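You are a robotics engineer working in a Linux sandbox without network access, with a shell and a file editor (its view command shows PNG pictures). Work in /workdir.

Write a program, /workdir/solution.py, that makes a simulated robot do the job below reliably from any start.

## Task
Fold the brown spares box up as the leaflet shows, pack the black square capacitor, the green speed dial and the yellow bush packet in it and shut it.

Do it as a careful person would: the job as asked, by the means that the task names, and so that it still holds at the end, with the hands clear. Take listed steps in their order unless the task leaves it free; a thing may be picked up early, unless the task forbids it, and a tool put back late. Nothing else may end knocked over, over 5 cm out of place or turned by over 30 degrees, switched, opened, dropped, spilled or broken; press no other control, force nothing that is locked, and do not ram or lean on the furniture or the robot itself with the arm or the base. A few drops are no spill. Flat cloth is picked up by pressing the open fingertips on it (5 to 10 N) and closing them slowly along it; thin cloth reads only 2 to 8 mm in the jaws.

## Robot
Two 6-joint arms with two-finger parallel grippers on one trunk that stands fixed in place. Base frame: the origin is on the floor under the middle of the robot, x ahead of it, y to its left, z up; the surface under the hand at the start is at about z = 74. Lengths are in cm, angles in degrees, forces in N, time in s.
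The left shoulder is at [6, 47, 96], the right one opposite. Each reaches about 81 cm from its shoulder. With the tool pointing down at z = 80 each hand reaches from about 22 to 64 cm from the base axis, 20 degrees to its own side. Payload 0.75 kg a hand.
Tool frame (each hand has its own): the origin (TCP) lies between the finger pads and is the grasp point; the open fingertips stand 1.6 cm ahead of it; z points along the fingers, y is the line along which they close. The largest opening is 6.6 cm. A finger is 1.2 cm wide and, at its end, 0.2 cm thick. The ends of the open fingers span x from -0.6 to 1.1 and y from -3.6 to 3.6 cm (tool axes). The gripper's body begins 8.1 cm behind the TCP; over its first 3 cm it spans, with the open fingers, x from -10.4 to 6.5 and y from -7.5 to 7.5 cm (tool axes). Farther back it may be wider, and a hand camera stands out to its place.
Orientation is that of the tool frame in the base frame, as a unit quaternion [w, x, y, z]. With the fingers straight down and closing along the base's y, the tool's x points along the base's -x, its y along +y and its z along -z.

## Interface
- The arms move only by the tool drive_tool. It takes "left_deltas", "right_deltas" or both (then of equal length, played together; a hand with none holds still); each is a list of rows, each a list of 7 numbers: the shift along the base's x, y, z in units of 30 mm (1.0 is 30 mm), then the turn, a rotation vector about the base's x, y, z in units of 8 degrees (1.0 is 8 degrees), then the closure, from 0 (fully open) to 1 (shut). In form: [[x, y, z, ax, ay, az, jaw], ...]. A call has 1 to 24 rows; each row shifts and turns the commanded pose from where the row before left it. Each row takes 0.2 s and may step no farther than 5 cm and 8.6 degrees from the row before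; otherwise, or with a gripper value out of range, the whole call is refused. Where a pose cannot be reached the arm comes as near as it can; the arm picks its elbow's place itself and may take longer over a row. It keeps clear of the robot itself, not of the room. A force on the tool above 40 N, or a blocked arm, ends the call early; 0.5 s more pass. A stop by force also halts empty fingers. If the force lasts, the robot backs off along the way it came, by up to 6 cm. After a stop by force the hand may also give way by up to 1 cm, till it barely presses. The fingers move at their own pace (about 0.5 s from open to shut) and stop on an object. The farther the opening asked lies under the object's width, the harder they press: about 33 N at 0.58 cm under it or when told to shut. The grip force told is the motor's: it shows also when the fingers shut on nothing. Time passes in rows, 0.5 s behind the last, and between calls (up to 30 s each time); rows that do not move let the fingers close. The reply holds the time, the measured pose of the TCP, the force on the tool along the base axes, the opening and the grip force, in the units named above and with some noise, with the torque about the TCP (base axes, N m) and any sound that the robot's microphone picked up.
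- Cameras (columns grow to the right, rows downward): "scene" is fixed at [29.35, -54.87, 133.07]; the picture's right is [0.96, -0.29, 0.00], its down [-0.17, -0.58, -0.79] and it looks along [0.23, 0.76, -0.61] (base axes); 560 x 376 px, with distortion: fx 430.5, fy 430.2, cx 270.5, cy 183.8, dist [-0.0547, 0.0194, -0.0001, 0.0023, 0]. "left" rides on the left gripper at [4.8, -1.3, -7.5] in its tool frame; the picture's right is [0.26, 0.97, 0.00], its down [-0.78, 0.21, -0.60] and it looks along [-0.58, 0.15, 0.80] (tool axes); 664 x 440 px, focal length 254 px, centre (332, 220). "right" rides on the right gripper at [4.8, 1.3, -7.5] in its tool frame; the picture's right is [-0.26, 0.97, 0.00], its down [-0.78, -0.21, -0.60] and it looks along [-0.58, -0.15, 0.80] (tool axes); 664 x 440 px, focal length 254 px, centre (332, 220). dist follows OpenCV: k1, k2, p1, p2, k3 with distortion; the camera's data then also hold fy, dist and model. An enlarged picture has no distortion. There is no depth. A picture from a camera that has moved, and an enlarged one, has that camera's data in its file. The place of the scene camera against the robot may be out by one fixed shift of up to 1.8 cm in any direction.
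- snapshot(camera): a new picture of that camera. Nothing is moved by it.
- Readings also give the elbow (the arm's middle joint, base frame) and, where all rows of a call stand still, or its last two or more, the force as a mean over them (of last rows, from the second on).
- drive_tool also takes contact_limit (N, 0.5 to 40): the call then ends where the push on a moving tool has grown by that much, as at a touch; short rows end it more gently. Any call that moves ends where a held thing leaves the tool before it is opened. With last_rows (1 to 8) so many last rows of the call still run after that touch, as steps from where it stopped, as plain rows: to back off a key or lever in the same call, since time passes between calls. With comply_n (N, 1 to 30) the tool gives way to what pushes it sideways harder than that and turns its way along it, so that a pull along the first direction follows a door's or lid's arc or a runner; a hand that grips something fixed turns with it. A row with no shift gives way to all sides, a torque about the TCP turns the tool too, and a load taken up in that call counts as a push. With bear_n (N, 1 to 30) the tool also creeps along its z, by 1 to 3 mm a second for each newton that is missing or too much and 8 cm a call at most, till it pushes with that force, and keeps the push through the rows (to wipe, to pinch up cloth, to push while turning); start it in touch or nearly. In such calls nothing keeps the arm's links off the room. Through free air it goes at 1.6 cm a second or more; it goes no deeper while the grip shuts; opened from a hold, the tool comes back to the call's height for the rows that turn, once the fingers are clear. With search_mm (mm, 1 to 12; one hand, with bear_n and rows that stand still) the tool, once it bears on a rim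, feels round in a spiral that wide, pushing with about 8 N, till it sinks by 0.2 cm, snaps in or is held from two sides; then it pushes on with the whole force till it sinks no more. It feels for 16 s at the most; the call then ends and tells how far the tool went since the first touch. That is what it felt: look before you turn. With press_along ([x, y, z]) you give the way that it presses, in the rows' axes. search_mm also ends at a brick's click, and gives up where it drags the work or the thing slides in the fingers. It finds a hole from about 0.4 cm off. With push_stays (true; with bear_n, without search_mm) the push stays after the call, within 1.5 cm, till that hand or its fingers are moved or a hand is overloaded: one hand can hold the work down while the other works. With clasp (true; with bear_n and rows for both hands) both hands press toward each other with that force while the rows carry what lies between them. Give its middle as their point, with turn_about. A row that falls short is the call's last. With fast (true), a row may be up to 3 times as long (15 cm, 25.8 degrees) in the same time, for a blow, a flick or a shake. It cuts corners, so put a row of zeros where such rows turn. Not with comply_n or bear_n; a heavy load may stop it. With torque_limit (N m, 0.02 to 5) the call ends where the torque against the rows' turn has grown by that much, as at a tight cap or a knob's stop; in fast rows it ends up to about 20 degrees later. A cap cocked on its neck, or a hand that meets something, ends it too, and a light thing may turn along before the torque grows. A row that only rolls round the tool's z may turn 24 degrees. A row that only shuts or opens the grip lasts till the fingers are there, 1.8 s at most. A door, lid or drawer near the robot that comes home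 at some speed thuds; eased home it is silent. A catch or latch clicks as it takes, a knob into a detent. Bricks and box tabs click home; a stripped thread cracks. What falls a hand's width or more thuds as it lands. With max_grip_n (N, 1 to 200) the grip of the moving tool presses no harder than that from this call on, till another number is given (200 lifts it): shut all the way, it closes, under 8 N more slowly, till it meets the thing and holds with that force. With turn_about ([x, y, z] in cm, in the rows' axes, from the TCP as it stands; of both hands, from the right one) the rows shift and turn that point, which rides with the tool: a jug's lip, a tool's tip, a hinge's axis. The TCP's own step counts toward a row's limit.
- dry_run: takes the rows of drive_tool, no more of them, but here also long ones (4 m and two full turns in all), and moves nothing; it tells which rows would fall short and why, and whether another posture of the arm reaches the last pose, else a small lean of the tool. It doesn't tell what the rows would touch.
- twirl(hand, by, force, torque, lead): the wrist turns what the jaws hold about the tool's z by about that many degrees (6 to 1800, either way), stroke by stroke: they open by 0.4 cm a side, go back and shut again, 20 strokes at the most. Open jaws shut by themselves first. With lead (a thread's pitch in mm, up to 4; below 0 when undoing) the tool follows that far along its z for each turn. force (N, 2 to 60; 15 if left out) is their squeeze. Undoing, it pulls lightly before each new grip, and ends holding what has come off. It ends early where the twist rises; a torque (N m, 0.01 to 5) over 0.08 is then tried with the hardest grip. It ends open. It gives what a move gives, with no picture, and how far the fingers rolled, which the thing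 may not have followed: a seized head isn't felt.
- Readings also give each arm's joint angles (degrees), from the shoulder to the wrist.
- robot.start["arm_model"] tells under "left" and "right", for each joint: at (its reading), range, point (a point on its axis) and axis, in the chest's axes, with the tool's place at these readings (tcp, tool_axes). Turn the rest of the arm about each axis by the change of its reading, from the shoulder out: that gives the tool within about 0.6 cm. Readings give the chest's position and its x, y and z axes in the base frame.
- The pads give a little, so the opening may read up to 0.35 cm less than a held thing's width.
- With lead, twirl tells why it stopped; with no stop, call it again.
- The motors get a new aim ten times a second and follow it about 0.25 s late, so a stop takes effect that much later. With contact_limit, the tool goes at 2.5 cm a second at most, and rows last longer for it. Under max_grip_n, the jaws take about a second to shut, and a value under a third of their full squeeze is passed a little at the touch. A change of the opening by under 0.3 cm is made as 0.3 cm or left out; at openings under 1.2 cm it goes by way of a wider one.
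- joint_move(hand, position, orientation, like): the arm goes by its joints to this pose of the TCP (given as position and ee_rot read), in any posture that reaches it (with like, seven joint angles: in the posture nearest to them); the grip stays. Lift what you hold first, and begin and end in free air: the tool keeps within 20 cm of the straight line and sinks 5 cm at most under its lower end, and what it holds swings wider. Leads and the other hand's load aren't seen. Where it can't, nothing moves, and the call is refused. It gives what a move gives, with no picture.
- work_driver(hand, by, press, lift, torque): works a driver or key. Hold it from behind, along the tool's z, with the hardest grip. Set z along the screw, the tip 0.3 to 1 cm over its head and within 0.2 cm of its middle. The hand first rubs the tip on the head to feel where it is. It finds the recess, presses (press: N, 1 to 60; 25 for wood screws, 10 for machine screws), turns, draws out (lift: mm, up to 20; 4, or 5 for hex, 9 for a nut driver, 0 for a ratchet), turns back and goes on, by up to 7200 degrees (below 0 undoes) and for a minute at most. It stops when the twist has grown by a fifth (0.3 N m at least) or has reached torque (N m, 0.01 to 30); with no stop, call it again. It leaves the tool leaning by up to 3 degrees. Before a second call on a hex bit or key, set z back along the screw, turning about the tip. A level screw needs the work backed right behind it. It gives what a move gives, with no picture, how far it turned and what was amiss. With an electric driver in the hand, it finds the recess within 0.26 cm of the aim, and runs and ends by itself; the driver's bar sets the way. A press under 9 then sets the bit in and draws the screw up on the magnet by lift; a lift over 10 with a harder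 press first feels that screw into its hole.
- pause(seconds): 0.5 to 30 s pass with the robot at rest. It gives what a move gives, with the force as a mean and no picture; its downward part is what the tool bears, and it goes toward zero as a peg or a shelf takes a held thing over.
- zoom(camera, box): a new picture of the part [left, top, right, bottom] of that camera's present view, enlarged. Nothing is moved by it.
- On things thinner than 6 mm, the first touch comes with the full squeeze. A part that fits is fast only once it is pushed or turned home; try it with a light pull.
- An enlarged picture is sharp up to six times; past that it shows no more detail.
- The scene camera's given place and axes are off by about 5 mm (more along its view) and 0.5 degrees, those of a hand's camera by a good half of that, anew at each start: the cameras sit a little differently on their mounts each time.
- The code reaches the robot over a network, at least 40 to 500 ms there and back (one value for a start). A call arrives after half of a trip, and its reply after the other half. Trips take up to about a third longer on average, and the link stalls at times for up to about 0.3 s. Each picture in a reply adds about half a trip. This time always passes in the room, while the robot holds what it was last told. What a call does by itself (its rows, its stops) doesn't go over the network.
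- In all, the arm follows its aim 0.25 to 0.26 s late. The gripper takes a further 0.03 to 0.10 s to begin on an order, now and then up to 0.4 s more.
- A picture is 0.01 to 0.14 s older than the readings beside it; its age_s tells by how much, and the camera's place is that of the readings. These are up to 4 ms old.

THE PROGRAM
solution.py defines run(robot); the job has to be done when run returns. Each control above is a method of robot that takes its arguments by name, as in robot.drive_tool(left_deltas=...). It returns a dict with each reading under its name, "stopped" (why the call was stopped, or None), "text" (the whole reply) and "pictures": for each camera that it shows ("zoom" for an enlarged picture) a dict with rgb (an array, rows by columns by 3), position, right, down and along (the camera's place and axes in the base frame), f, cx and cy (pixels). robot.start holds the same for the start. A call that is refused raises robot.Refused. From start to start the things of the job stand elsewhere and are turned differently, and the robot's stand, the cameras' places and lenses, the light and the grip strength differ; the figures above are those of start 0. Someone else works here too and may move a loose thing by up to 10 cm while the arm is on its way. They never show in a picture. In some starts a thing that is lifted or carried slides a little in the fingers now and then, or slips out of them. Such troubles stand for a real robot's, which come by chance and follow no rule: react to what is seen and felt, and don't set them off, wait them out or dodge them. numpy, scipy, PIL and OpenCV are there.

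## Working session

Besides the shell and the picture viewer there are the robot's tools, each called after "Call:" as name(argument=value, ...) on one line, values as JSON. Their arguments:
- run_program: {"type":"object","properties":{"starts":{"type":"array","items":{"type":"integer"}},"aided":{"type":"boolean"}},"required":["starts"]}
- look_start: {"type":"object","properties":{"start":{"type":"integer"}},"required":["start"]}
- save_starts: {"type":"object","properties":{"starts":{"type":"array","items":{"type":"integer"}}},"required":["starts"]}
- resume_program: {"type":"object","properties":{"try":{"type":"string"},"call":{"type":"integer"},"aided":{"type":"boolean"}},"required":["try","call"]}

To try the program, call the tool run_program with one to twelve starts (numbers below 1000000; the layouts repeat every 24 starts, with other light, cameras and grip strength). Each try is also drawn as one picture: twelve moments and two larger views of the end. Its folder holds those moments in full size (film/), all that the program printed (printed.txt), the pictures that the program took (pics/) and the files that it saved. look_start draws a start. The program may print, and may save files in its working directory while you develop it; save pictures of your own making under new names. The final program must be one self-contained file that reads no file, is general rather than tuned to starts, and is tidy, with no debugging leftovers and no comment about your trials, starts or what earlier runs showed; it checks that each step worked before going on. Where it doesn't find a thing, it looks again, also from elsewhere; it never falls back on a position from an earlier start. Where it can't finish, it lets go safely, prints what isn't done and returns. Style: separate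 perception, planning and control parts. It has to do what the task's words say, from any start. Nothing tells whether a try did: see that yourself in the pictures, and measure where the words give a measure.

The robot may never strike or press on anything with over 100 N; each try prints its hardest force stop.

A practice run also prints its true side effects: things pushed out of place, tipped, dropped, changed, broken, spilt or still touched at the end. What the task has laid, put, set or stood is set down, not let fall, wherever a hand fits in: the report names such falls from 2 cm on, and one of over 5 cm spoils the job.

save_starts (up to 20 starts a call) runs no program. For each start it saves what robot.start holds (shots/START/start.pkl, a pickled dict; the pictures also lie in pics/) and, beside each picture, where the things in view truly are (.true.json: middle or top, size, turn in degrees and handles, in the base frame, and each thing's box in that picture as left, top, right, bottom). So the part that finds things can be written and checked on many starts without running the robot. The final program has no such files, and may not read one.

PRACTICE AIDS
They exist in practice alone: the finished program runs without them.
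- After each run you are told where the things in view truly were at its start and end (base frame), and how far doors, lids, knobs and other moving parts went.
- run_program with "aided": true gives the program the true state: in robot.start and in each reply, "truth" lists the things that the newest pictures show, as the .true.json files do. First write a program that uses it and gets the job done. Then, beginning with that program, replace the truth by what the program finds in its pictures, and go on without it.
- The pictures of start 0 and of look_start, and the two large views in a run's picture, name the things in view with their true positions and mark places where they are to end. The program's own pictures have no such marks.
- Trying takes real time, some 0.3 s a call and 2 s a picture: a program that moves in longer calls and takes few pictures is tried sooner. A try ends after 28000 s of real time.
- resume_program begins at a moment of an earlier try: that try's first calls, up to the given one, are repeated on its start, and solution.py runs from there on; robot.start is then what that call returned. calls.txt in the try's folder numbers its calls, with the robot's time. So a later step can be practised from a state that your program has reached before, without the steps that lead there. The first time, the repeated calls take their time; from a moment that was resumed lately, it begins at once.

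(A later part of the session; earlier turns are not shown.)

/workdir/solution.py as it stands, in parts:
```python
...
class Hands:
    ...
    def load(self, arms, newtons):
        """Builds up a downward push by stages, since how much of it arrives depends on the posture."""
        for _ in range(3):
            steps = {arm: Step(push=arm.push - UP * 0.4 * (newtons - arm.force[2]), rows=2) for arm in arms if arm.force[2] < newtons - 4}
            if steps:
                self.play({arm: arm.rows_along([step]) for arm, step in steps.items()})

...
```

View /workdir/dev/m.png

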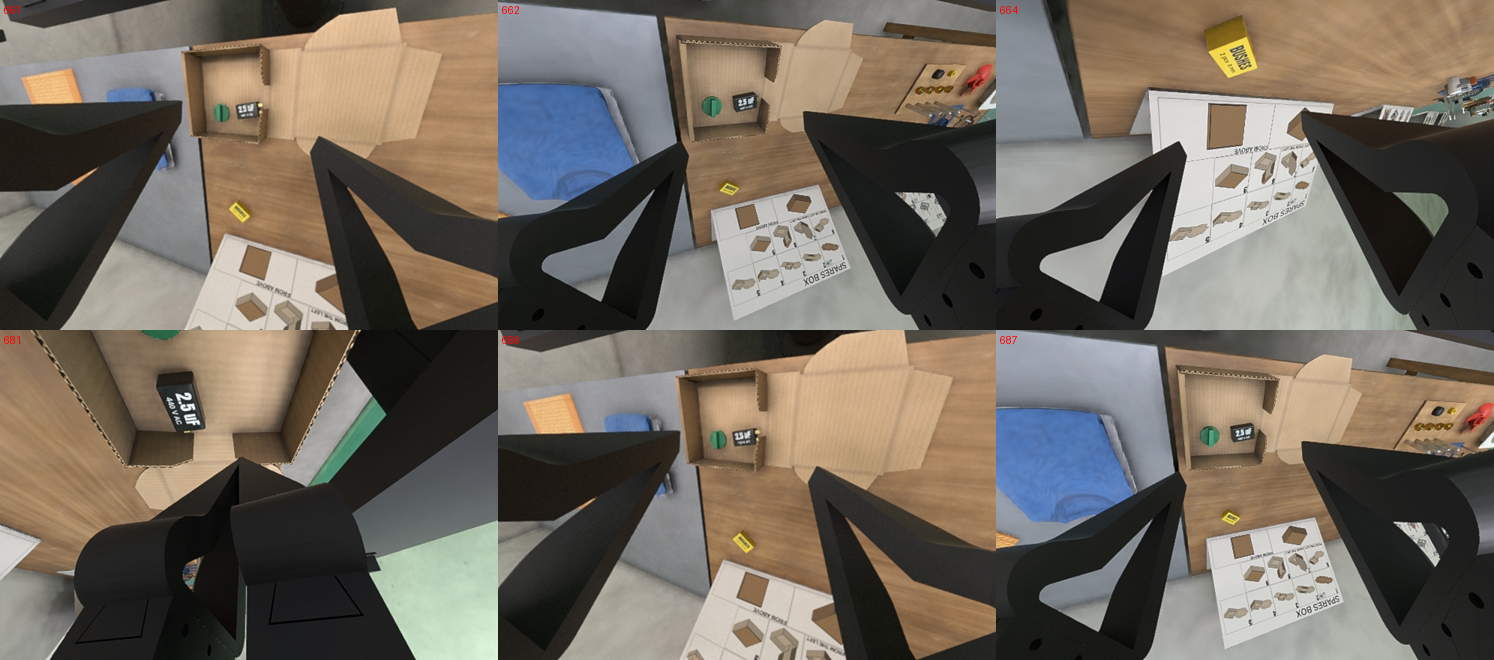

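```bash
cd /workdir/dev; for f in geom plan see ctl job; do cp $f.py ${f}_095.py; done; cat stub; echo 12 > last; bash stub; cat ../solution.py; python - <<'E'
import pickle,json,glob,numpy as np
s=pickle.load(open('/workdir/shots/0/start.pkl','rb'))
for side in ('left','right'): print([ (j['range']) for j in s['arm_model'][side]['joints']] if 'joints' in s['arm_model'][side] else s['arm_model'][side])
for k in range(24):
    T={}
    for f in glob.glob(f'/workdir/shots/{k}/pics/*.true.json'):
        d=json.load(open(f)); d=d if isinstance(d,list) else d.get('things',d)
        for t in d: T[t['name']]=t
    o=[]
    for n in ('black square capacitor','green speed dial','yellow bush packet'):
        if n in T:
            x,y=T[n]['centre'][:2]; o.append(f"{n[0]}({x:.0f},{y:.0f}) {min(np.hypot(x-6,y-47),np.hypot(x-6,y+47)):.1f}")
    print(k,*o)
E
```

```text
#!/bin/sh
printf "import sys; sys.path.insert(0,'/workdir/dev')\nfrom dbg import *\ndef run(robot):\n    DJob(robot).go()\n" > /workdir/solution.py
import sys; sys.path.insert(0,'/workdir/dev')
from dbg import *
def run(robot):
    DJob(robot).go()
{'at': [13.06, 5.63, 0.0, 92.82, 0.02, 82.39, 12.97], 'range': [[-175.0, 175.0], [-104.0, 70.0], [0.0, 0.0], [2.0, 178.0], [-175.0, 175.0], [-105.0, 126.0], [-175.0, 175.0]], 'point': [[6.0, 47.0, -4.8], [6.0, 47.0, 0.0], [6.0, 47.0, 0.0], [14.64, 45.0, 29.27], [33.91, 40.52, 26.33], [43.55, 38.29, 24.86], [43.4, 38.32, 14.39]], 'axis': [[0.0, 0.0, -1.0], [0.226, 0.9741, 0.0], [0.0, 0.0, 0.0], [0.226, 0.9741, 0.0], [-0.9636, 0.2236, 0.1469], [0.226, 0.9741, -0.0003], [0.0143, -0.003, 0.9999]], 'slides': [False, False, False, False, False, False, False], 'tcp': [43.27, 38.35, 4.89], 'tool_axes': [[-0.9999, 0.0007, 0.0136], [0.0008, 1.0, 0.003], [-0.0136, 0.003, -0.9999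]]}
{'at': [55.64, 34.83, 0.0, 46.34, 0.02, 99.83, 55.34], 'range': [[-175.0, 175.0], [-104.0, 70.0], [0.0, 0.0], [2.0, 178.0], [-175.0, 175.0], [-105.0, 126.0], [-175.0, 175.0]], 'point': [[6.0, -47.0, -4.81], [6.0, -47.0, 0.0], [6.0, -47.0, 0.0], [18.43, -28.82, 21.23], [29.58, -12.51, 24.3], [35.16, -4.35, 25.83], [35.05, -4.5, 15.36]], 'axis': [[0.0, 0.0, 1.0], [-0.8255, 0.5644, 0.0], [0.0, 0.0, 0.0], [-0.8255, 0.5644, 0.0], [0.5577, 0.8157, 0.1535], [-0.8255, 0.5644, 0.0003], [-0.0101, -0.0142, -0.9998]], 'slides': [False, False, False, False, False, False, False], 'tcp': [34.97, -4.63, 5.86], 'tool_axes': [[-0.9999, -0.0044, 0.0094], [-0.0046, 0.9999, -0.0142], [-0.0093, -0.0142, -0.9999]]}
0 b(59,20) 58.9 g(56,27) 53.8 y(60,11) 64.8
1 b(60,16) 62.8 g(61,6) 68.3 y(58,-8) 65.6
2 b(56,32) 52.8 g(58,-0) 70.1 y(54,13) 59.1
3 b(60,-1) 70.7 g(58,30) 55.2 y(55,17) 57.3
4 b(63,13) 65.8 g(60,22) 59.8 y(61,-5) 68.8
5 b(60,15) 62.4 g(52,-3) 63.4 y(60,27) 58.1
6 b(63,27) 60.5 g(60,-1) 70.7 y(64,-9) 69.2
7 b(59,19) 60.2 g(62,-8) 67.8 y(51,27) 48.9
8 b(68,25) 65.9 g(57,-10) 63.0 y(63,12) 66.8
9 b(58,25) 56.3 g(62,14) 65.3 y(60,-6) 67.5
10 b(65,26) 62.5 g(62,10) 67.0 y(63,-2) 72.6
11 b(61,14) 64.6 g(62,25) 60.6 y(59,-3) 69.0
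12 b(54,21) 54.0 g(59,1) 70.4 y(60,27) 58.2
13 b(58,15) 61.2 g(56,-5) 65.8 y(61,5) 69.1
14 b(58,23) 57.4 g(57,8) 64.3 y(58,15) 60.8
15 b(60,22) 59.5 g(61,14) 64.6 y(59,0) 70.6
16 b(62,28) 58.6 g(62,6) 69.6 y(58,-2) 68.7
17 b(60,19) 61.1 g(61,27) 59.0 y(60,5) 68.3
18 b(57,13) 61.0 g(62,1) 72.2 y(52,1) 64.8
19 b(61,17) 63.0 g(55,-13) 59.9 y(62,8) 68.3
20 b(60,26) 57.6 g(60,6) 67.5 y(54,14) 57.9
21 b(51,31) 48.2 g(64,12) 67.6 y(58,-2) 68.8
22 b(61,18) 62.0 g(63,9) 68.4 y(58,-2) 69.3
23 b(58,26) 55.8 g(56,3) 66.7 y(57,-6) 65.2
```

Call:
run_program(starts=[154,155], aided=true)

```text
start 154: the program ran to its end; ended at 1112 s after 651 calls; force stops 0; side effects: none; picture: runs/097_start154/film.png
truly, at the start (base frame, cm): brown spares box middle [41.6, 16.0, 74.1], turned -23.0 degrees; black square capacitor middle [64.7, 25.6, 74.9], turned 84.0 degrees; brown spares box inside top [41.7, 16.2, 74.3], turned -23.0 degrees; green speed dial middle [61.8, 10.0, 74.9], turned -155.0 degrees; yellow bush packet middle [63.3, -2.4, 74.9], turned 51.0 degrees; brown spares box inner wall middle [35.1, 0.6, 74.1], turned to -0.0 degrees (shut 90.0, open 0.0); brown spares box wall top middle [36.2, 3.3, 74.1], turned to -0.0 degrees (shut 90.0, open 0.0); brown spares box front wall middle [37.4, 6.0, 74.1], turned to -0.0 degrees (shut 90.0, open 0.0); brown spares box left side middle [31.7, 20.2, 74.1], turned to -0.0 degrees (shut 90.0, open 0.0); brown spares box right front ear middle [47.4, 1.9, 74.1], turned to -0.0 degrees (shut 90.0, open 0.0); brown spares box left back ear middle [35.9, 30.1, 74.1], turned to 0.0 degrees (shut 90.0, open 0.0); brown spares box left front ear middle [27.5, 10.3, 74.1], turned to -0.0 degrees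 (shut 90.0, open 0.0); brown spares box back wall middle [45.8, 26.0, 74.1], turned to -0.0 degrees (shut 90.0, open 0.0); brown spares box left lid wing middle [41.0, 39.6, 74.1], turned to 0.0 degrees (shut 90.0, open 0.0); brown spares box right side middle [51.6, 11.8, 74.1], turned to -0.0 degrees (shut 90.0, open 0.0); brown spares box lid middle [49.9, 35.5, 74.1], turned to 0.0 degrees (shut 90.0, open 0.0)
truly, at the end (base frame, cm): brown spares box middle [34.0, -3.2, 74.1], turned 0.0 degrees; black square capacitor middle [30.8, 0.5, 75.2], turned 93.0 degrees; brown spares box inside top [34.0, -3.1, 74.3], turned 0.0 degrees; green speed dial middle [36.7, -5.7, 75.2], turned 120.0 degrees; yellow bush packet middle [36.8, -0.3, 75.2], turned 82.0 degrees; brown spares box wall top middle [34.0, -11.1, 79.5], turned to 80.7 degrees (shut 90.0, open 0.0); brown spares box left front ear middle [28.8, -11.1, 76.9], turned to 89.6 degrees (shut 90.0, open 0.0); brown spares box inner wall middle [34.0, -10.7, 76.9], turned to 98.4 degrees (shut 90.0, open 0.0); brown spares box left side middle [25.8, -3.3, 76.8], turned to 89.0 degrees (shut 90.0, open 0.0); brown spares box front wall middle [34.0, -11.4, 76.8], turned to 89.5 degrees (shut 90.0, open 0.0); brown spares box right back ear middle [39.2, 4.7, 76.9], turned to 88.1 degrees (shut 90.0, open 0.0); brown spares box left back ear middle [28.6, 4.7, 76.9], turned to 87.3 degrees (shut 90.0, open 0.0); brown spares box lid middle [33.8, 17.9, 74.2], turned to -0.0 degrees (shut 90.0, open 0.0); brown spares box back wall middle [33.9, 7.6, 74.2], turned to 0.0 degrees (shut 90.0, open 0.0); brown spares box right lid wing middle [43.5, 18.3, 74.2], turned to 0.0 degrees (shut 90.0, open 0.0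); brown spares box left lid wing middle [24.0, 18.1, 74.2], turned to 0.0 degrees (shut 90.0, open 0.0)
truly, parts that move: brown spares box inner wall turns from 90 (shut) to 0 (open) degrees: -0 at the start, -0 to 132.2 on the way, 98.4 at the end; brown spares box wall top turns from 90 (shut) to 0 (open) degrees: -0 at the start, -1.9 to 80.8 on the way, 80.7 at the end; brown spares box front wall turns from 90 (shut) to 0 (open) degrees: -0 at the start, -0 to 90.5 on the way, 89.5 at the end; brown spares box left side turns from 90 (shut) to 0 (open) degrees: -0 at the start, -0 to 146.8 on the way, 89 at the end; brown spares box right front ear turns from 90 (shut) to 0 (open) degrees: -0 at the start, -24.7 to 150.1 on the way, 89.6 at the end; brown spares box left back ear turns from 90 (shut) to 0 (open) degrees: 0 at the start, -27.9 to 150.3 on the way, 87.3 at the end; brown spares box left front ear turns from 90 (shut) to 0 (open) degrees: -0 at the start, -27.9 to 153 on the way, 89.6 at the end; brown spares box back wall turns from 90 (shut) to 0 (open) degrees: -0 at the start, -1.4 to -0 on the way, 0 at the end

start 155: the program ran to its end; ended at 928 s after 621 calls; force stops 0; side effects: none; picture: runs/097_start155/film.png
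truly, at the start (base frame, cm): brown spares box middle [38.8, 7.9, 74.1], turned 12.0 degrees; black square capacitor middle [61.2, 13.5, 74.9], turned 157.0 degrees; brown spares box inside top [38.7, 8.0, 74.3], turned 12.0 degrees; green speed dial middle [62.4, 24.7, 74.9], turned -31.0 degrees; yellow bush packet middle [59.1, -3.0, 74.9], turned 77.0 degrees; brown spares box lid middle [34.4, 28.5, 74.1], turned to 0.0 degrees (shut 90.0, open 0.0); brown spares box right lid wing middle [43.8, 30.9, 74.1], turned to 0.0 degrees (shut 90.0, open 0.0); brown spares box lid flap middle [32.3, 38.2, 74.1], turned to 0.0 degrees (shut 90.0, open 0.0); brown spares box left front ear middle [30.4, -4.9, 74.1], turned to -0.0 degrees (shut 90.0, open 0.0); brown spares box front wall middle [41.0, -2.7, 74.1], turned to -0.0 degrees (shut 90.0, open 0.0); brown spares box wall top middle [41.6, -5.6, 74.1], turned to -0.0 degrees (shut 90.0, open 0.0); brown spares box inner wall middle [42.2, -8.5, 74.1], turned to -0.0 degrees (shut 90.0, open 0.0); brown spares box back wall middle [36.5, 18.5, 74.1], turned to -0.0 degrees (shut 90.0, open 0.0); brown spares box right back ear middle [47.1, 20.6, 74.1], turned to 0.0 degrees (shut 90.0, open 0.0); long spacer middle [41.8, 51.5, 78.6], turned 90.0 degrees; brown spares box left lid wing middle [24.8, 26.9, 74.1], turned to 0.0 degrees (shut 90.0, open 0.0)
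truly, at the end (base frame, cm): brown spares box middle [35.0, -2.5, 74.1], turned 0.0 degrees; black square capacitor middle [31.9, -4.7, 75.2], turned 66.0 degrees; brown spares box inside top [35.0, -2.3, 74.3], turned 0.0 degrees; green speed dial middle [37.8, -4.9, 75.2], turned -59.0 degrees; yellow bush packet middle [37.8, 0.6, 75.2], turned 81.0 degrees; brown spares box wall top middle [35.0, -10.3, 79.5], turned to 80.1 degrees (shut 90.0, open 0.0); brown spares box left front ear middle [29.8, -10.3, 76.8], turned to 89.6 degrees (shut 90.0, open 0.0); brown spares box right back ear middle [40.2, 5.4, 76.9], turned to 89.3 degrees (shut 90.0, open 0.0); brown spares box inner wall middle [35.0, -9.9, 76.9], turned to 99.0 degrees (shut 90.0, open 0.0); brown spares box front wall middle [35.0, -10.7, 76.8], turned to 89.6 degrees (shut 90.0, open 0.0); brown spares box left side middle [26.8, -2.5, 76.8], turned to 89.3 degrees (shut 90.0, open 0.0); brown spares box left back ear middle [29.7, 5.5, 76.8], turned to 87.0 degrees (shut 90.0, open 0.0); brown spares box lid middle [34.8, 18.7, 74.1], turned to -0.0 degrees (shut 90.0, open 0.0); brown spares box back wall middle [34.9, 8.4, 74.1], turned to 0.0 degrees (shut 90.0, open 0.0); brown spares box right lid wing middle [44.6, 19.0, 74.2], turned to 0.1 degrees (shut 90.0, open 0.0); brown spares box left lid wing middle [25.1, 18.9, 74.2], turned to 0.1 degrees (shut 90.0, open 0.0)
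truly, parts that move: brown spares box lid turns from 90 (shut) to 0 (open) degrees: 0 at the start, -0.3 to 0.1 on the way, -0 at the end; brown spares box right lid wing turns from 90 (shut) to 0 (open) degrees: 0 at the start, 0 to 0.1 on the way, 0.1 at the end; brown spares box lid flap turns from 90 (shut) to 0 (open) degrees: 0 at the start, 0 to 0 on the way, 0 at the end; brown spares box left front ear turns from 90 (shut) to 0 (open) degrees: -0 at the start, -28.2 to 153.1 on the way, 89.6 at the end; brown spares box front wall turns from 90 (shut) to 0 (open) degrees: -0 at the start, -0 to 90.5 on the way, 89.6 at the end; brown spares box wall top turns from 90 (shut) to 0 (open) degrees: -0 at the start, -1.4 to 80.9 on the way, 80.1 at the end; brown spares box inner wall turns from 90 (shut) to 0 (open) degrees: -0 at the start, -0 to 134.4 on the way, 99 at the end; brown spares box back wall turns from 90 (shut) to 0 (open) degrees: -0 at the start, -1.3 to -0 on the way, 0 at the end
```

```bash
cd /workdir/dev; awk '/STEP 12/{f=1} f' ../runs/097_start154/more.txt | cut -c1-170 | head -70; ./S 097_start155 140
```

```text
STEP 12
  item black [30.8  0.8][ 0.4 -0.  -0.6]
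  item green [36.7 -5. ][ 0.4 -0.   0. ]
  item yellow [63.2 -1.5][ 0.3  0.1 -3.7]
> pack yellow bush packet
travel r tilt54 az47 x[-0.4 -0.4 -0.8] f0 e0.1 l tilt10 az-30 x[-0.9  0.5 -0.2] f0 e4.0
  623 1069.1 r[24.8 -4.6 9.5] F[-4 -2 2.] w6.6 l[-0.6 32.8 25.6] F[ 3 -2 1.] w6.6  
  item yellow [63.2 -1.4][ 0.3  0.2 -0.7]
  625 1070.5 r[24.8 -4.5 9.6] F[-1 -2 2.] w5.8  
  626 1072.5 r[29.3 1.3 1.8] F[-5 -2 3.] w5.8  
  627 1073.5 r[29.3 1.3 0.8] F[-5 -2 3.] w5.8  
  628 1074.5 r[29.8 1.4 1.4] F[-7 -2 3.] w5.8  
  629 1076.4 r[29.9 1.4 0.5] F[-6 -3 8.] w5.8 b3 
  630 1078.2 r[29.9 1.4 0.5] F[-7 -3 6.] w5.8 b3 
  631 1079.5 r[29.5 1.2 0.5] F[ 6 3 -4.] w5.8  
  632 1081.0 r[29.6 1.3 2 ] F[ 6 3 -5.] w5.8  
  633 1081.9 r[29.9 1.3 1.7] F[-6 -4 3.] w5.8  
  634 1082.9 r[29.9 1.1 1 ] F[1 1 1.] w5.8  
  635 1087.3 r[30  1  0.6] F[-1 -1 3.] w3.1  yellow=(29.6,0.7,0.9)t0
  636 1089.6 r[30.1 0.9 8.6] F[ 0 0 -2.] w3.1  yellow=(29.7,0.6,8.9)t1
travel r tilt24 az82 x[-0.1 -0.9 -0.4] f0 e0.8
  637 1092.2 r[ 2.6 -0.2 11 ] F[ 1 5 -2.] w3.1  yellow=(2.9,-0.8,11.9)t29
G 1092s c638 q0.77/49 (33.5,-2.5,0) 
  639 1094.5 r[2.9 3.9 4.8] F[1 1 2.] w3.1  yellow=(2.9,3.4,5.6)t30
  640 1095.4 r[2.8 3.8 3.7] F[-0 1 2.] w3.1  yellow=(2.9,3.3,4.6)t30
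  641 1096.4 r[2.8 3.8 3 ] F[-3 -4 2.] w3.1  yellow=(2.8,3.3,3.9)t30
  642 1098.2 r[2.8 3.8 1.9] F[-2 -3 2.] w3.1 b3 yellow=(2.9,3.3,2.7)t30
  643 1100.0 r[2.9 3.9 1.5] F[-4 -7 7.] w3.1 b3 box=(33.9,-3.2,0) yellow=(3.0,3.3,2.3)t29
  644 1101.8 r[3 4 1.5] F[-2 -4 4.] w3.1 b3 box=(34.0,-3.2,0) black=(-3.2,3.7,1.2)t0 green=(2.7,-2.5,1.2)t0 yellow=(2.9,3.3,2.3)t29
  645 1104.0 r[3 3.9 1.3] F[-1 -2 1.] w4.6  yellow=(2.8,2.9,1.2)t0
  646 1106.4 r[2.8 3.6 8.1] F[-0 -1 -3.] w4.6  
travel l tilt28 az-118 x[-0.9  0.3  0.1] f0 e4.3 r tilt22 az83 x[-0.9 -0.3 -0.2] f0 e5.0
  647 1109.0 l[ 0.9 16.8 28.8] F[-4 3 -2.] w6.6 r[-7.7 -7 30 ] F[2 4 1.] w6.6  
L 1112s c651 q0.97/242 (33.6,-2.4,0) ns=89(-6) 
  item black [30.7  0.7][ 0.3 -0.2 -1.4]
  item green [36.7 -5.1][ 0.4 -0.2  0. ]
  item yellow [36.8  0.3][ 0.4 -0.2  0.9]
END 1111.9
## runs/097_start155
offset [-0.7  0.2] [-1.6  0.2 -0.1  4.1  1.8  5. ] [ 1.8  0.3  0.  -3.5 -0.9  1.8]
L 36s c25 q0.98/253 (38.1,8.1,12) 
> fold far side 152 10 > drag [34.5 13.5  0. ] L 66s c45 q0.98/232 (34.9,13.1,2) 
L 167s c112 q0.98/217 (34.7,13.9,6) fs=87 ffe=-13(+4) fbe=-13 
> fold inner L 218s c154 q0.98/224 (34.8,14.0,7) inner=27 
> fold near side 152 10 > drag [41.3  8.4 -3. ] L 250s c175 q0.97/241 (41.4,9.1,-1) 
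L 334s c225 q0.97/251 (42.0,9.2,1) ns=87 nfe=-13 nbe=-13 
> fold_ear far front ear 140 L 383s c256 q0.97/250 (42.0,9.2,0) fs=73 ffe=86(+3) 
> fold_ear near front ear 132 L 433s c288 q0.98/268 (42.5,9.1,0) ns=76(+4) nfe=91 
> fold_ear far back ear 133 L 480s c319 q0.98/253 (42.5,9.1,0) fs=78 fbe=90 
> fold_ear near back ear 131 L 529s c350 q0.98/271 (42.6,9.0,0) ns=77(+5) nbe=87(+3) 
> nudge far side 97 L 560s c374 q0.98/257 (42.5,9.4,1) ns=77(+5) fs=88 
> pull L 620s c410 q0.98/256 (42.8,8.9,1) front=43 inner=27(+3) ns=77(+6) 
> nudge far side 97 L 655s c436 q0.98/252 (42.7,9.5,3) ns=77(+5) 
> nudge near side 97 L 692s c462 q0.98/239 (42.7,9.5,3) ns=88(+3) 
> roll TXT 764.0 ['heard: click, click']
L 777s c518 q0.97/238 (43.5,8.9,1) front=90 top=80 inner=99 ffe=90 
> carry L 801s c531 q0.93/234 (34.3,-2.3,0) 
> pack black square capacitor   item black [60.6 13.4][-0.2 -0.1  1.6]
L 841s c559 q0.98/224 (34.3,-2.2,0) 
> pack green speed dial   item green [61.6 24.8][-0. -0.  1.]
L 881s c588 q0.97/230 (34.3,-2.2,0) 
> pack yellow bush packet   item yellow [58.7 -2.6][0.4 0.2 0.2]
L 928s c621 q0.98/231 (34.3,-2.3,0) 
END 927.7
```

```bash
cd /workdir; sed -n 800,1285p dev/solution_095.py
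```

```text
def _edge_samples():
    """Points along the cuts, creases and slots of the flat blank: panel, place, direction.

    The foot of each ear is left out, since the slots in the base look like it."""
    lines = [(0, vec(s * 2.9, -7.36), vec(s * 6.1, -7.36)) for s in (1, -1)]
    for index, name in reversed(list(enumerate(NAMES))):
        outline = np.array(PANELS[name][3], float)
        edges = [(index, a, b) for a, b in zip(outline, np.roll(outline, -1, 0))]
        lines += edges[:-1] if 'ear' in name.split() else edges
    panels, places, directions = [], np.zeros((0, 2)), []
    for index, a, b in lines:
        count = int(np.linalg.norm(b - a) / 0.8)
        children = [np.float32(panel[3]) for panel in PANELS.values() if panel[0] == NAMES[index]]
        for place in a + np.outer(np.arange(count) + 0.5, b - a) / max(count, 1):
            if all(cv2.pointPolygonTest(child, tuple(place), True) < -0.05 for child in children):
                panels.append(index)
                directions.append([*unit(b - a), 0])
                places = np.vstack([places, place])
    return np.array(panels), np.c_[places, np.full(len(places), CARD / 2)], np.array(directions)


EDGE_PANEL, EDGE_PLACE, EDGE_DIRECTION = _edge_samples()
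EDGE_MOVED_BY = np.array([[crease in _lineage(name) for crease in CREASES] for name in NAMES])[EDGE_PANEL]


def _half_planes(outline):
    hull = cv2.convexHull(np.float32(outline))[:, 0].astype(float)
    along = np.roll(hull, -1, 0) - hull
    outward = along[:, ::-1] * (1, -1) / np.linalg.norm(along, axis=1)[:, None]
    return outward, (outward * hull).sum(1)


PANEL_BOUNDS = [_half_planes(panel[3]) for panel in PANELS.values()]


class Shape:
    """The box's edges, faces and creases in the base frame."""

    def __init__(self, box):
        poses = panel_poses(box.angles).values()
        self.turns = np.array([box.axes @ R for R, _ in poses])
        self.shifts = np.array([box.at(*t) for _, t in poses])
        self.points = np.einsum('nij,nj->ni', self.turns[EDGE_PANEL], EDGE_PLACE) + self.shifts[EDGE_PANEL]
        self.directions = np.einsum('nij,nj->ni', self.turns[EDGE_PANEL], EDGE_DIRECTION)
        placed = list(zip(PANELS.values(), self.turns, self.shifts))
        self.faces = [np.c_[panel[3], np.full(len(panel[3]), CARD / 2)] @ R.T + t for panel, R, t in placed]
        self.pivots = np.array([R @ vec(*panel[1], CARD / 2) + t for panel, R, t in placed[1:]])
        self.hinges = np.array([R @ panel[2] for panel, R, _ in placed[1:]])

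    def faces_between(self, eye, point):
        """The faces that have the eye on one side and the point on the other."""
        return [face for face, R in zip(self.faces, self.turns) if ((eye - face[0]) @ R[:, 2]) * ((point - face[0]) @ R[:, 2]) < 0]

    def hidden_from(self, eye):
        """Which edge points lie behind another panel."""
        hidden = np.zeros(len(self.points), bool)
        for index, (R, t, (outward, bound)) in enumerate(zip(self.turns, self.shifts, PANEL_BOUNDS)):
            start, ends = (eye - t) @ R - UP * CARD / 2, (self.points - t) @ R - UP * CARD / 2
            behind = (ends[:, 2] * np.sign(start[2]) < -0.1) & (EDGE_PANEL != index)
            hits = start + (ends[behind] - start) * (start[2] / (start[2] - ends[behind, 2]))[:, None]
            hidden[behind] |= (hits[:, :2] @ outward.T < bound + 0.1).all(1)
        return hidden


def finger_hulls(width):
    """Convex pieces that enclose the fingers, in the tool frame."""
    sections = ((2.0, 0.9, 0.5), (-3.0, 2.7, 2.3)), ((-2.4, 2.7, 5.5), (-5.0, 3.2, 6.0))
    return [np.array([(0.25 + a * half, s * (width / 2 + y), z) for z, half, back in piece for a in (1, -1) for y in (-0.3, back)])
            for piece in sections for s in (1, -1)]


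def disc(size):
    return cv2.getStructuringElement(cv2.MORPH_ELLIPSE, (size, size))


def blob_areas(mask):
    """For each set pixel the area of the blob that it belongs to."""
    _, blobs, stats, _ = cv2.connectedComponentsWithStats(mask)
    return stats[blobs, cv2.CC_STAT_AREA] * mask


class View:
    """A hand camera's picture, and where it is believed to have been taken from."""

    def __init__(self, picture, arm, mount):
        self.side, self.joints, self.rgb = arm.side, arm.joints, picture['rgb']
        self.focal, self.middle = picture['f'], vec(picture['cx'], picture['cy'])
        (read_at, read_axes), (position, axes) = forward(arm.side, arm.joints - arm.error), forward(arm.side, arm.joints)
        spin = axes @ read_axes.T
        self.eye = position + spin @ (picture['position'] - read_at) + axes @ mount[:3]
        self.axes = rotation(axes @ mount[3:]) @ spin @ frame(picture['along'], picture['down'])
        logs = np.log(self.rgb.astype(np.float32) + 6)
        self.light, self.hue = logs.mean(2), logs[..., 1] - logs[..., 0]
        smooth = cv2.GaussianBlur(logs, (0, 0), 1.2)
        self.green, self.blue = smooth[..., 1] - smooth[..., 0], smooth[..., 2] - smooth[..., 1]
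        self.brown = (self.blue < -0.14) & (self.light > 4.2)
        self.shade = smooth.mean(2) - (np.median(self.light[self.brown]) if self.brown.any() else 4.8)
        fingers = np.zeros(self.light.shape, np.uint8)
        for hull in finger_hulls(arm.opening):
            cv2.fillConvexPoly(fingers, cv2.convexHull(np.int32(self.project(hull @ axes.T + position)[0])), 1)
        grey = (self.green + self.blue > -0.38) & (self.green < 0.25)
        self.black = cv2.morphologyEx(np.uint8((self.shade < -0.55) & (grey | (fingers > 0))), cv2.MORPH_OPEN, disc(3))
        _, blobs = cv2.connectedComponents(self.black)
        from_outside = np.isin(blobs, np.r_[blobs[-1], blobs[:, 0], blobs[:, -1]]) * self.black
        self.masks = {}
        self.fingers = cv2.dilate(from_outside & cv2.dilate(fingers, disc(15)), disc(7))
        self.clear = np.float32(1 - cv2.dilate(cv2.morphologyEx(self.black, cv2.MORPH_CLOSE, disc(11)), disc(5)))
        self.clear[[0, -1]] = self.clear[:, [0, -1]] = 0

    def moved(self, change):
        """The same picture, taken to be from a place shifted and turned by this much."""
        other = copy(self)
        other.eye, other.axes = self.eye + change[:3], rotation(change[3:]) @ self.axes
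        return other

    def hue_counts(self):
        return np.histogram(cv2.GaussianBlur(self.hue, (0, 0), 2)[self.brown], 100, (-0.5, 0))[0]

    def tell_card(self, card_hue):
        """How much each pixel looks like card: 1 for card, 0 for anything else, a half where it is too dark to say."""
        self.card_hue = card_hue
        hue = cv2.GaussianBlur(self.hue, (0, 0), 1.0) - card_hue
        card = np.interp(hue / HUE_STEP, (-0.85, -0.25, 0.6, 1.2), (0, 1, 1, 0)) * np.interp(self.blue, (-0.7, -0.55, -0.14, -0.08), (0, 1, 1, 0))
        lit = np.interp(self.shade, (-0.9, -0.45), (0, 1)) * self.clear
        self.card = np.float32(0.5 + (card - 0.5) * lit)

    def project(self, points):
        """Pixels, and pixels per centimetre there."""
        local = (points - self.eye) @ self.axes
        scale = self.focal / np.maximum(local[..., 2], 0.5)
        return self.middle + local[..., :2] * scale[..., None], scale

    @staticmethod
    def sample(image, pixels, outside=0.0):
        grid = np.float32(pixels).reshape(len(pixels), -1, 2)
        return cv2.remap(image, grid, None, cv2.INTER_LINEAR, borderValue=outside).reshape(pixels.shape[:-1])

    def coloured(self, colour):
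        if colour not in self.masks:
            self.masks[colour] = self.pixels_of(colour)
        return self.masks[colour]

    def pixels_of(self, colour):
        """The pixels of this colour, judged against the browns of table and card, with their shaded borders."""
        brown = np.median(self.blue[self.brown])
        if colour == 'green':
            return np.float32(self.green > self.card_hue / 2 + 0.17) * (cv2.dilate(np.uint8(self.green > 0.3), disc(9)) > 0)
        if colour == 'yellow':
            core = (self.blue < brown - 0.3) & (self.green > self.card_hue - 0.06) | (self.blue < brown - 0.5)
        else:
            grey = self.green + self.blue > 0.6 * (self.card_hue + brown)
            paper = blob_areas(cv2.morphologyEx(np.uint8(grey & (self.shade > -0.45)), cv2.MORPH_OPEN, disc(9))) > 6000
            core = (grey & (self.shade < 0.2) | (self.black > 0)) & (cv2.dilate(np.uint8(paper | (self.green > 0.25)), disc(9)) == 0)
        core = np.uint8(core & (self.fingers == 0))
        darker = lambda size, by: (self.shade < cv2.morphologyEx(self.shade, cv2.MORPH_CLOSE, np.ones((size, size))).clip(None, -0.1) - by) \
            & (self.fingers == 0) & (self.green < 0.25)
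        flanks = darker(71, 0.7)
        for _ in range(16 if colour == 'black' else 0):
            core |= cv2.dilate(core, disc(5)) & flanks
        return np.float32(core | cv2.dilate(core, disc(5)) & darker(25, 0.35))

    def silhouette(self, faces):
        mask = np.zeros(self.light.shape, np.float32)
        for face in faces:
            cv2.fillPoly(mask, [np.int32(self.project(face)[0] * 8)], 1, shift=3)
        return mask


class Sight:
    """The edge points of a shape that a view shows, with the direction across each in the picture."""

    def __init__(self, view, shape, chosen=True):
        self.view, self.shape = view, shape
        pixels, scale = view.project(shape.points)
        along = view.project(shape.points + shape.directions * 0.1)[0] - pixels
        length = np.linalg.norm(along, axis=1) + 1e-9
        shown = (view.sample(view.clear, pixels) > 0.99) & ~shape.hidden_from(view.eye) & (length > 0.02 * scale) & (scale < 60)
        shown &= chosen
        self.index = np.flatnonzero(shown)
        self.pixels, self.scale = pixels[shown], scale[shown]
        self.along = (along / length[:, None])[shown]
        self.across = self.along[:, ::-1] * (1, -1)
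        self.weight = np.minimum(length / (0.1 * scale), 1)[shown]
        self.mask = view.silhouette(shape.faces)

    def profiles(self, image, offsets, outside=0.0):
        """The image across each edge, at these offsets in centimetres."""
        steps = offsets[:, None, None] * self.across[:, None, None] + vec(-0.3, -0.1, 0.1, 0.3)[:, None] * self.along[:, None, None]
        return self.view.sample(image, self.pixels[:, None, None] + steps * self.scale[:, None, None, None], outside).mean(2)

    def polarity(self):
        """1 or -1 for points of the outline, by the side on which the box is; 0 for inner edges."""
        step = self.profiles(self.mask, vec(-0.7, -0.35, 0.35, 0.7)) @ vec(0.5, 0.5, -0.5, -0.5)
        return np.where(abs(step) > 0.7, np.sign(step), 0)

    def outline_strength(self, reach):
        """Where, within reach of each outline point, card gives way to something else."""
        offsets = np.arange(-reach - 0.8, reach + 0.81, 0.1)
        card = uniform_filter1d(self.profiles(self.view.card, offsets, 0.5), 7, axis=1)
        return offsets[8:-8], (card[:, 4:-12] - card[:, 12:-4]) * self.polarity()[:, None]

    def edge_strength(self, reach):
        """Steps in hue or light, and dark lines, within reach of each edge point; about 1 for a plain edge."""
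        offsets = np.arange(-reach - 0.48, reach + 0.49, 0.06)
        light, hue = (self.profiles(image, offsets) for image in (self.view.light, self.view.hue))
        slope = lambda profile: gaussian_filter1d(profile, 2.0, order=1, axis=1) * 7
        line = np.maximum(gaussian_filter1d(light - light.mean(), 3.0, order=2, axis=1), 0) * 35
        strength = np.sqrt((slope(hue) / HUE_STEP) ** 2 + (slope(light) / 0.3) ** 2 + (line / 0.2) ** 2)
        return offsets[8:-8], (strength * (self.profiles(self.view.clear, offsets).min(1) > 0.99)[:, None])[:, 8:-8]

    def matches(self, reach):
        """By how much each edge point is off across its edge, and how sure that is."""
        offsets, strength = self.outline_strength(reach) if reach > 0.6 else self.edge_strength(reach)
        peaks = np.zeros_like(strength)
        peaks[:, 1:-1] = strength[:, 1:-1] * ((strength[:, 1:-1] >= strength[:, 2:]) & (strength[:, 1:-1] >= strength[:, :-2]))
        best = (np.minimum(peaks, 1.5) * np.exp(-(offsets / reach) ** 2)).argmax(1)
        return offsets[best], np.clip(peaks[np.arange(len(best)), best] * 2 - 0.5, 0, 1) * self.weight

    def slopes(self, origin):
        """How each edge point moves across its edge with the box's x, y, yaw and creases, and with the camera's pose."""
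        shape, view = self.shape, self.view
        points = shape.points[self.index]
        local = (points - view.eye) @ view.axes
        normal = np.c_[self.across, -(self.across * local[:, :2]).sum(1) / local[:, 2]] @ view.axes.T
        swings = np.einsum('ijk,ik->ij', np.cross(shape.hinges, points[:, None] - shape.pivots), normal) * EDGE_MOVED_BY[self.index]
        by_box = np.c_[normal[:, :2], np.radians(np.cross(points - origin, normal)[:, 2]), np.radians(swings)]
        return by_box, -np.c_[normal, np.cross(points - view.eye, normal)]

    def agreement(self):
        """How well the picture bears the shape out: by its edges, and by the card within its outline."""
        edges = (np.minimum(self.edge_strength(0.15)[1].max(1), 1) - 0.45) @ self.weight if len(self.index) else 0.0
        scale = self.view.project(self.shape.shifts[0])[1]
        return edges + 0.5 * ((self.view.card - 0.5) * self.mask).sum() / max(scale, 6) ** 2

    def outline_found(self):
        """How many points of the outline the picture shows where they should be, and how many it could show."""
        if not len(self.index):
            return vec(0, 0)
        weight = self.weight * abs(self.polarity())
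        found = (self.outline_strength(0.25)[1].max(1) > 0.3) | (self.edge_strength(0.15)[1].max(1) > 0.8)
        return vec(found @ weight, weight.sum())


def search(views, box, reach, spread):
    """The box, moved within reach (cm) and spread (degrees) to where its outline covers most card."""
    cell, half = 0.4, int((38 + reach) / 0.4)
    grid = (np.indices((2 * half + 1,) * 2).transpose(2, 1, 0) - half) * cell + box.origin[:2]
    cards = []
    for view in views:
        pixels, scale = view.project(np.dstack([grid, np.full(grid.shape[:2], TABLE_Z)]))
        cards.append(np.float32((view.sample(view.card, pixels, 0.5) - 0.5) * np.minimum(scale / 5, 1)))
    best = (-np.inf,)
    for yaw in box.yaw + np.arange(-spread, spread + 1, 2.5):
        faces, scores = Shape(Box(*box.origin[:2], yaw, box.angles)).faces, 0
        for view, card in zip(views, cards):
            mask = np.zeros((191, 191), np.float32)
            for face in faces:
                shadow = view.eye + (face - view.eye) * (view.eye[2] - TABLE_Z) / np.maximum(view.eye[2] - face[:, 2:], 2)
                cv2.fillPoly(mask, [np.int32(((shadow - box.origin)[:, :2] / cell + 95) * 8)], 1, shift=3)
            scores = scores + cv2.matchTemplate(card, mask - cv2.GaussianBlur(mask, (0, 0), 7) * 0.85, cv2.TM_CCORR)
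        _, score, _, place = cv2.minMaxLoc(scores)
        best = max(best, (score, *(box.origin[:2] + (vec(*place) - (half - 95)) * cell), yaw))
    return Box(*best[1:], box.angles)


COARSE, FINE = (2, 1.5, 1, 0.8), (0.5, 0.5, 0.3, 0.3)
VIEW_DOUBT = vec(0.25, 0.25, 0.25, 0.007, 0.007, 0.007)


class Fit:
    """The box and the cameras' poses, adjusted within their doubts till the edges match the pictures."""

    def __init__(self, views, box, doubts, reaches, view_doubt=VIEW_DOUBT):
        start, count = np.r_[box.origin[:2], box.yaw, [box.angles[name] for name in CREASES]], 3 + len(CREASES)
        prior = 1 / np.r_[doubts, np.tile(view_doubt, len(views))] ** 2
        change = np.zeros(len(prior))
        self.box, self.views, self.information = box, views, np.zeros((len(prior),) * 2)
        for reach in reaches:
            shape, blocks = Shape(self.box), []
            for k, view in enumerate(self.views):
                sight = Sight(view, shape)
                if len(sight.index):
                    slopes = np.zeros((len(sight.index), len(prior)))
                    slopes[:, :count], slopes[:, count + 6 * k:count + 6 * k + 6] = sight.slopes(self.box.origin)
                    blocks.append((slopes, *sight.matches(reach)))
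            if not blocks:
                break
            slopes, offsets, sure = map(np.concatenate, zip(*blocks))
            step = np.zeros(len(prior))
            for _ in range(4):
                weights = sure / (1 + ((offsets - slopes @ step) / (0.35 * reach)) ** 2) ** 2 / 0.3 ** 2
                self.information = slopes.T @ (slopes * weights[:, None])
                step = np.linalg.solve(self.information + np.diag(prior), slopes.T @ (weights * offsets) - prior * change)
            change += step
            values = start + change[:count]
            self.box = Box(*values[:3], dict(zip(CREASES, values[3:])))
            self.views = [view.moved(own) for view, own in zip(views, change[count:].reshape(-1, 6))]
        found, self.shown = sum(Sight(view, Shape(self.box)).outline_found() for view in self.views)
        self.quality = found / (self.shown + 5)

    def merit(self):
        """For choosing between fits to the same views."""
        return 100 * self.quality + sum(Sight(view, Shape(self.box)).agreement() for view in self.views)


def scan(views, box, name, options):
    """The box with that one of the optional angles, at this crease and beyond it, which the pictures bear out best."""
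    chosen = EDGE_MOVED_BY[:, CREASES.index(name)]
    boxes = [box.folded(angles) for angles in options]
    return max(boxes, key=lambda box: sum(Sight(view, shape, chosen).agreement() for shape in [Shape(box)] for view in views))


def rescan(views, box, unsure):
    """Tries the unsure creases through their ranges."""
    span = lambda name, step: np.arange(unsure[name][0], unsure[name][1] + 1, step)
    for outer, beyond in (('front', 'inner'), ('back', 'lid')):
        if outer in unsure and beyond in unsure:
            box = scan(views, box, outer, [{outer: a, beyond: b} for a in span(outer, 5.0) for b in span(beyond, 7.0)])
    for name in sorted(unsure, key=CREASES.index):
        box = scan(views, box, name, [{name: angle} for angle in span(name, 3.0)])
    return box


def doubts_of(box, shift, spin, bend):
    """Doubts of the box's x, y, yaw and creases; a crease that has never been bent is flat."""
    return np.r_[shift, shift, spin, [bend if abs(box.angles[name]) > 3 and name != 'top' else min(bend, 0.7) for name in CREASES]]


class Patch:
    """The part of a view round a spot on the table: which pixels have an item's colour, which may hide it,
    and how much of its setting is the brown of table or card."""

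    def __init__(self, view, item, shape):
        middle, scale = view.project(item.place + UP)
        self.view, self.zoom, self.corner = view, 8 / scale, middle - 7 * scale
        grid = np.indices((112, 112)).transpose(2, 1, 0) / self.zoom + self.corner
        self.coloured = cv2.morphologyEx(view.sample(view.coloured(item.colour), grid), cv2.MORPH_CLOSE, disc(13))
        screen = np.maximum(view.silhouette(shape.faces_between(view.eye, item.place + UP)), view.fingers)
        self.shown = np.maximum(1 - view.sample(screen, grid, 1.0), self.coloured)
        ring = cv2.circle(np.zeros((112, 112), np.uint8), (56, 56), 34, 1, 12) > 0
        self.setting = view.sample(np.float32(view.blue < np.median(view.blue[view.brown]) * 0.6), grid)[ring].mean()

    def overlap(self, item):
        """The area that the item's outline shares with its colour, and the area that the two cover together."""
        mask = np.zeros((224, 224), np.uint8)
        for part in item.parts():
            pixels = (self.view.project(part)[0] - self.corner) * self.zoom * 2 + 0.5
            cv2.fillConvexPoly(mask, cv2.convexHull(np.int32(pixels * 8)), 255, shift=3)
        mask = cv2.resize(mask, (112, 112), interpolation=cv2.INTER_AREA)
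        counted, mask = self.shown * (cv2.dilate(mask, np.ones((17, 17))) > 0), mask / 255
        return vec((np.minimum(mask, self.coloured) * counted).sum(), (np.maximum(mask, self.coloured) * counted).sum())


def ridge_strength(view, item):
    """How plain the long edges of the item's top are in the picture."""
    top, across = item.parts()[0][:4], turn(UP, item.yaw) @ Y
    points = np.vstack([np.linspace(top[0], top[1], 12)[2:-2], np.linspace(top[2], top[3], 12)[2:-2]])
    pixels = view.project(points[:, None] + np.linspace(-0.3, 0.3, 5)[:, None] * across)[0]
    profiles = view.sample(view.light, pixels).reshape(2, -1, 5).mean(1)
    return np.abs(np.diff(profiles)).sum() * (view.sample(view.coloured(item.colour), pixels).mean() > 0.5)


def fit_item(views, item, shape):
    """The item, shifted and turned till its outline matches its colour in the pictures, and how well it then does."""
    patches = [Patch(view, item, shape) for view in views]
    posed = lambda v: replace(item, place=item.place + vec(v[0], v[1], 0), yaw=v[2] * 30)

    def mismatch(v):
        shared, covered = sum(patch.overlap(posed(v)) for patch in patches)
        return -shared / (covered + 60)

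    def improved(v):
        return minimize(mismatch, v, method='Nelder-Mead', options={'initial_simplex': v + 0.5 * np.eye(4, 3), 'xatol': 0.03, 'fatol': 0.002}).x

    v = improved(vec(0, 0, item.yaw / 30))
    v = improved(min((vec(v[0], v[1], yaw) for yaw in np.arange(0, 6, 0.5)), key=mismatch))
    if item.foot:
        v = min((vec(v[0], v[1], yaw) for yaw in np.arange(0, 6, 0.2)),
                key=lambda v: mismatch(v) - 0.1 * np.mean([ridge_strength(view, posed(v)) for view in views]))
    return -mismatch(v) * min(1, max(patch.setting for patch in patches) / 0.7), posed(v)


def find_item(views, item, box, middle, reach):
    """The item where the pictures show it within reach of a spot, or None."""
    cells = np.arange(-reach, reach + 0.1, 0.5)
    grid = np.stack(np.meshgrid(cells, cells, [1.0]), -1)[:, :, 0] + vec(*middle[:2], TABLE_Z)
    votes = np.zeros(grid.shape[:2], np.float32)
    for view in views:
        mask = np.uint8(view.sample(view.coloured(item.colour), view.project(grid)[0]) > 0.5)
        mask = cv2.morphologyEx(cv2.morphologyEx(mask, cv2.MORPH_CLOSE, disc(3)), cv2.MORPH_OPEN, disc(3))
        votes += mask * (blob_areas(mask) < 240)
    peaks, (x, y, _) = cv2.GaussianBlur(votes, (0, 0), 3), grid.transpose(2, 0, 1)
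    peaks *= (peaks == cv2.dilate(peaks, disc(11))) & (x > PLATFORM_X + 7) & (y > WORK_Y[0] - 6) & (y < WORK_Y[1])
    spots = [grid.reshape(-1, 3)[k] - UP for k in np.argsort(-peaks, axis=None)[:6] if peaks.flat[k] > 0.2]
    guesses = [replace(item, place=spot + UP * CARD * box.covers(spot)) for spot in spots] + [item] * (item.place is not None)
    fits = [fit_item(views, guess, Shape(box)) for guess in guesses]
    match, found = max(fits, key=lambda fit: fit[0], default=(0, None))
    if 0.4 < match < 0.66 and not item.foot:
        match, found = max((match, found), fit_item(views, found.tipped(), Shape(box)), key=lambda fit: fit[0])
    return found if match > 0.58 else None


class Eyes:
    """Keeps track of the box through the hand cameras."""

    def __init__(self, snapshot, arms):
        self.snapshot, self.arms = snapshot, arms
        self.mounts = {side: np.zeros(6) for side in arms}
        self.hues = {side: np.zeros(100) for side in arms}

    def take(self, side):
        """A new view. The card's hue is found from the pair of peaks that wood and card make among all hues seen."""
        view = View(self.snapshot(side), self.arms[side], self.mounts[side])
        self.hues[side] += view.hue_counts()
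        counts = gaussian_filter1d(self.hues[side], 2)
        view.tell_card(-0.5 + 0.005 * ((counts[15:] * counts[:-15]).argmax() + 15.5))
        return view

    @staticmethod
    def resect(view, box, reach, spread):
        """Where the camera was, if the box lies as believed."""
        seen = search([view], box, reach, spread)
        spin = box.axes @ seen.axes.T
        moved = view.moved(np.r_[box.at(*seen.local(view.eye)) - view.eye, rotvec(spin)])
        return Fit([moved], box, doubts_of(box, 0.01, 0.01, 0.01), COARSE + COARSE[2:] + FINE, vec(2, 2, 2, 0.1, 0.1, 0.1))

    def discover(self, views, guess):
        """The flat blank, roughly, from cameras that are not calibrated yet; None if no view shows it."""
        boxes = [search([view], guess, 22, 60) for view in views]
        found = [box for view, box in zip(views, boxes) if self.resect(view, box, 2, 2.5).quality > 0.65]
        return Box(*np.mean([(*box.origin[:2], box.yaw) for box in found], 0)) if found else None

    def calibrate(self, views, box):
        """Finds each arm's joint errors and camera mount from views of the flat blank; None if too few show it."""
        spread = np.r_[np.radians([0.7, 0.7, 0.7, 2, 2, 2]), [0.3] * 3, np.radians([0.4] * 3)]
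        prior, noise = np.diag(1 / np.r_[spread, spread, 3, 3, 0.2] ** 2), np.diag(vec(0.15, 0.15, 0.15, 0.004, 0.004, 0.004) ** 2)
        cases = []
        for view in views:
            fit = self.resect(view, box, 7, 10)
            if fit.quality > 0.65 and fit.shown > 25:
                _, tool, axes, pivots = chain(view.side, view.joints)
                slopes, first = np.zeros((6, 27)), 12 * list(self.arms).index(view.side)
                slopes[:, first:first + 6] = np.vstack([np.cross(axes, view.eye - pivots).T, axes.T])
                slopes[:, first + 6:first + 12] = np.kron(np.eye(2), tool)
                slopes[:2, 24:26], slopes[:, 26] = -np.eye(2), -np.r_[np.cross(UP, view.eye - box.origin), UP]
                error = np.r_[fit.views[0].eye - view.eye, rotvec(fit.views[0].axes @ view.axes.T)]
                weight = np.linalg.inv(np.linalg.inv(fit.information[-6:, -6:] + 1e-3 * np.eye(6)) + noise)
                cases.append((slopes, weight, error, view.side))
        if min(sum(case[3] == side for case in cases) for side in self.arms) < 3:
            return None
        trust = np.ones(len(cases))
        for _ in range(6):
            x = np.linalg.solve(prior + sum(t * J.T @ W @ J for t, (J, W, _, _) in zip(trust, cases)),
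                                sum(t * J.T @ W @ e for t, (J, W, e, _) in zip(trust, cases)))
            trust = [1 / (1 + (e - J @ x) @ W @ (e - J @ x) / 15) for J, W, e, _ in cases]
        for side, own in zip(self.arms, x[:24].reshape(2, 12)):
            self.arms[side].correct(np.degrees(own[:6]))
            self.mounts[side] = self.mounts[side] + own[6:]
        return Box(*(box.origin[:2] + x[24:26]), box.yaw + np.degrees(x[26]))

    def track(self, views, box, guesses):
        """The box as it is now. Each guess gives the range of angles of the creases that may have been bent."""
        fits, sides = [], {name: (60, 100) for name in SIDES if box.angles[name] > 50}
        for reach, spread in ((4, 10), (15, 40)):
            for unsure in guesses:
                angles = box.angles | {name: (low + high) / 2 for name, (low, high) in unsure.items() if not low <= box.angles[name] <= high}
                found = search(views, box.folded(angles), reach, spread)
                fit = Fit(views, found, doubts_of(found, 2, 5, 4), COARSE[1:] + FINE[:2])
                found = rescan(fit.views, fit.box.folded(angles), sides | unsure)
                fits.append(Fit(views, found, doubts_of(found, 1, 2, 3), FINE))
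            best = max(fits, key=Fit.merit)
            if best.quality > 0.8:
                break
        return best

    def confirm(self, views, box, unsure):
        """The box as views from close by show it, if it is still about where it was."""
        found, doubts = box.folded({name: max(box.angles[name], 25) for name in unsure}), doubts_of(box, 0.7, 2.5, 1.5)
        if unsure:
            doubts[[3 + CREASES.index(name) for name in unsure]] = 15
            fit = Fit(views, found, doubts, COARSE[1:] + FINE)
            views, found = fit.views, rescan(fit.views, fit.box, unsure)
        fit = Fit(views, found, doubts_of(found, 0.5, 1.5, 1.5), FINE if unsure else COARSE[2:] + FINE)
        fit.box = fit.box.folded({name: angle for name, angle in box.angles.items() if name not in unsure})
        return fit
```

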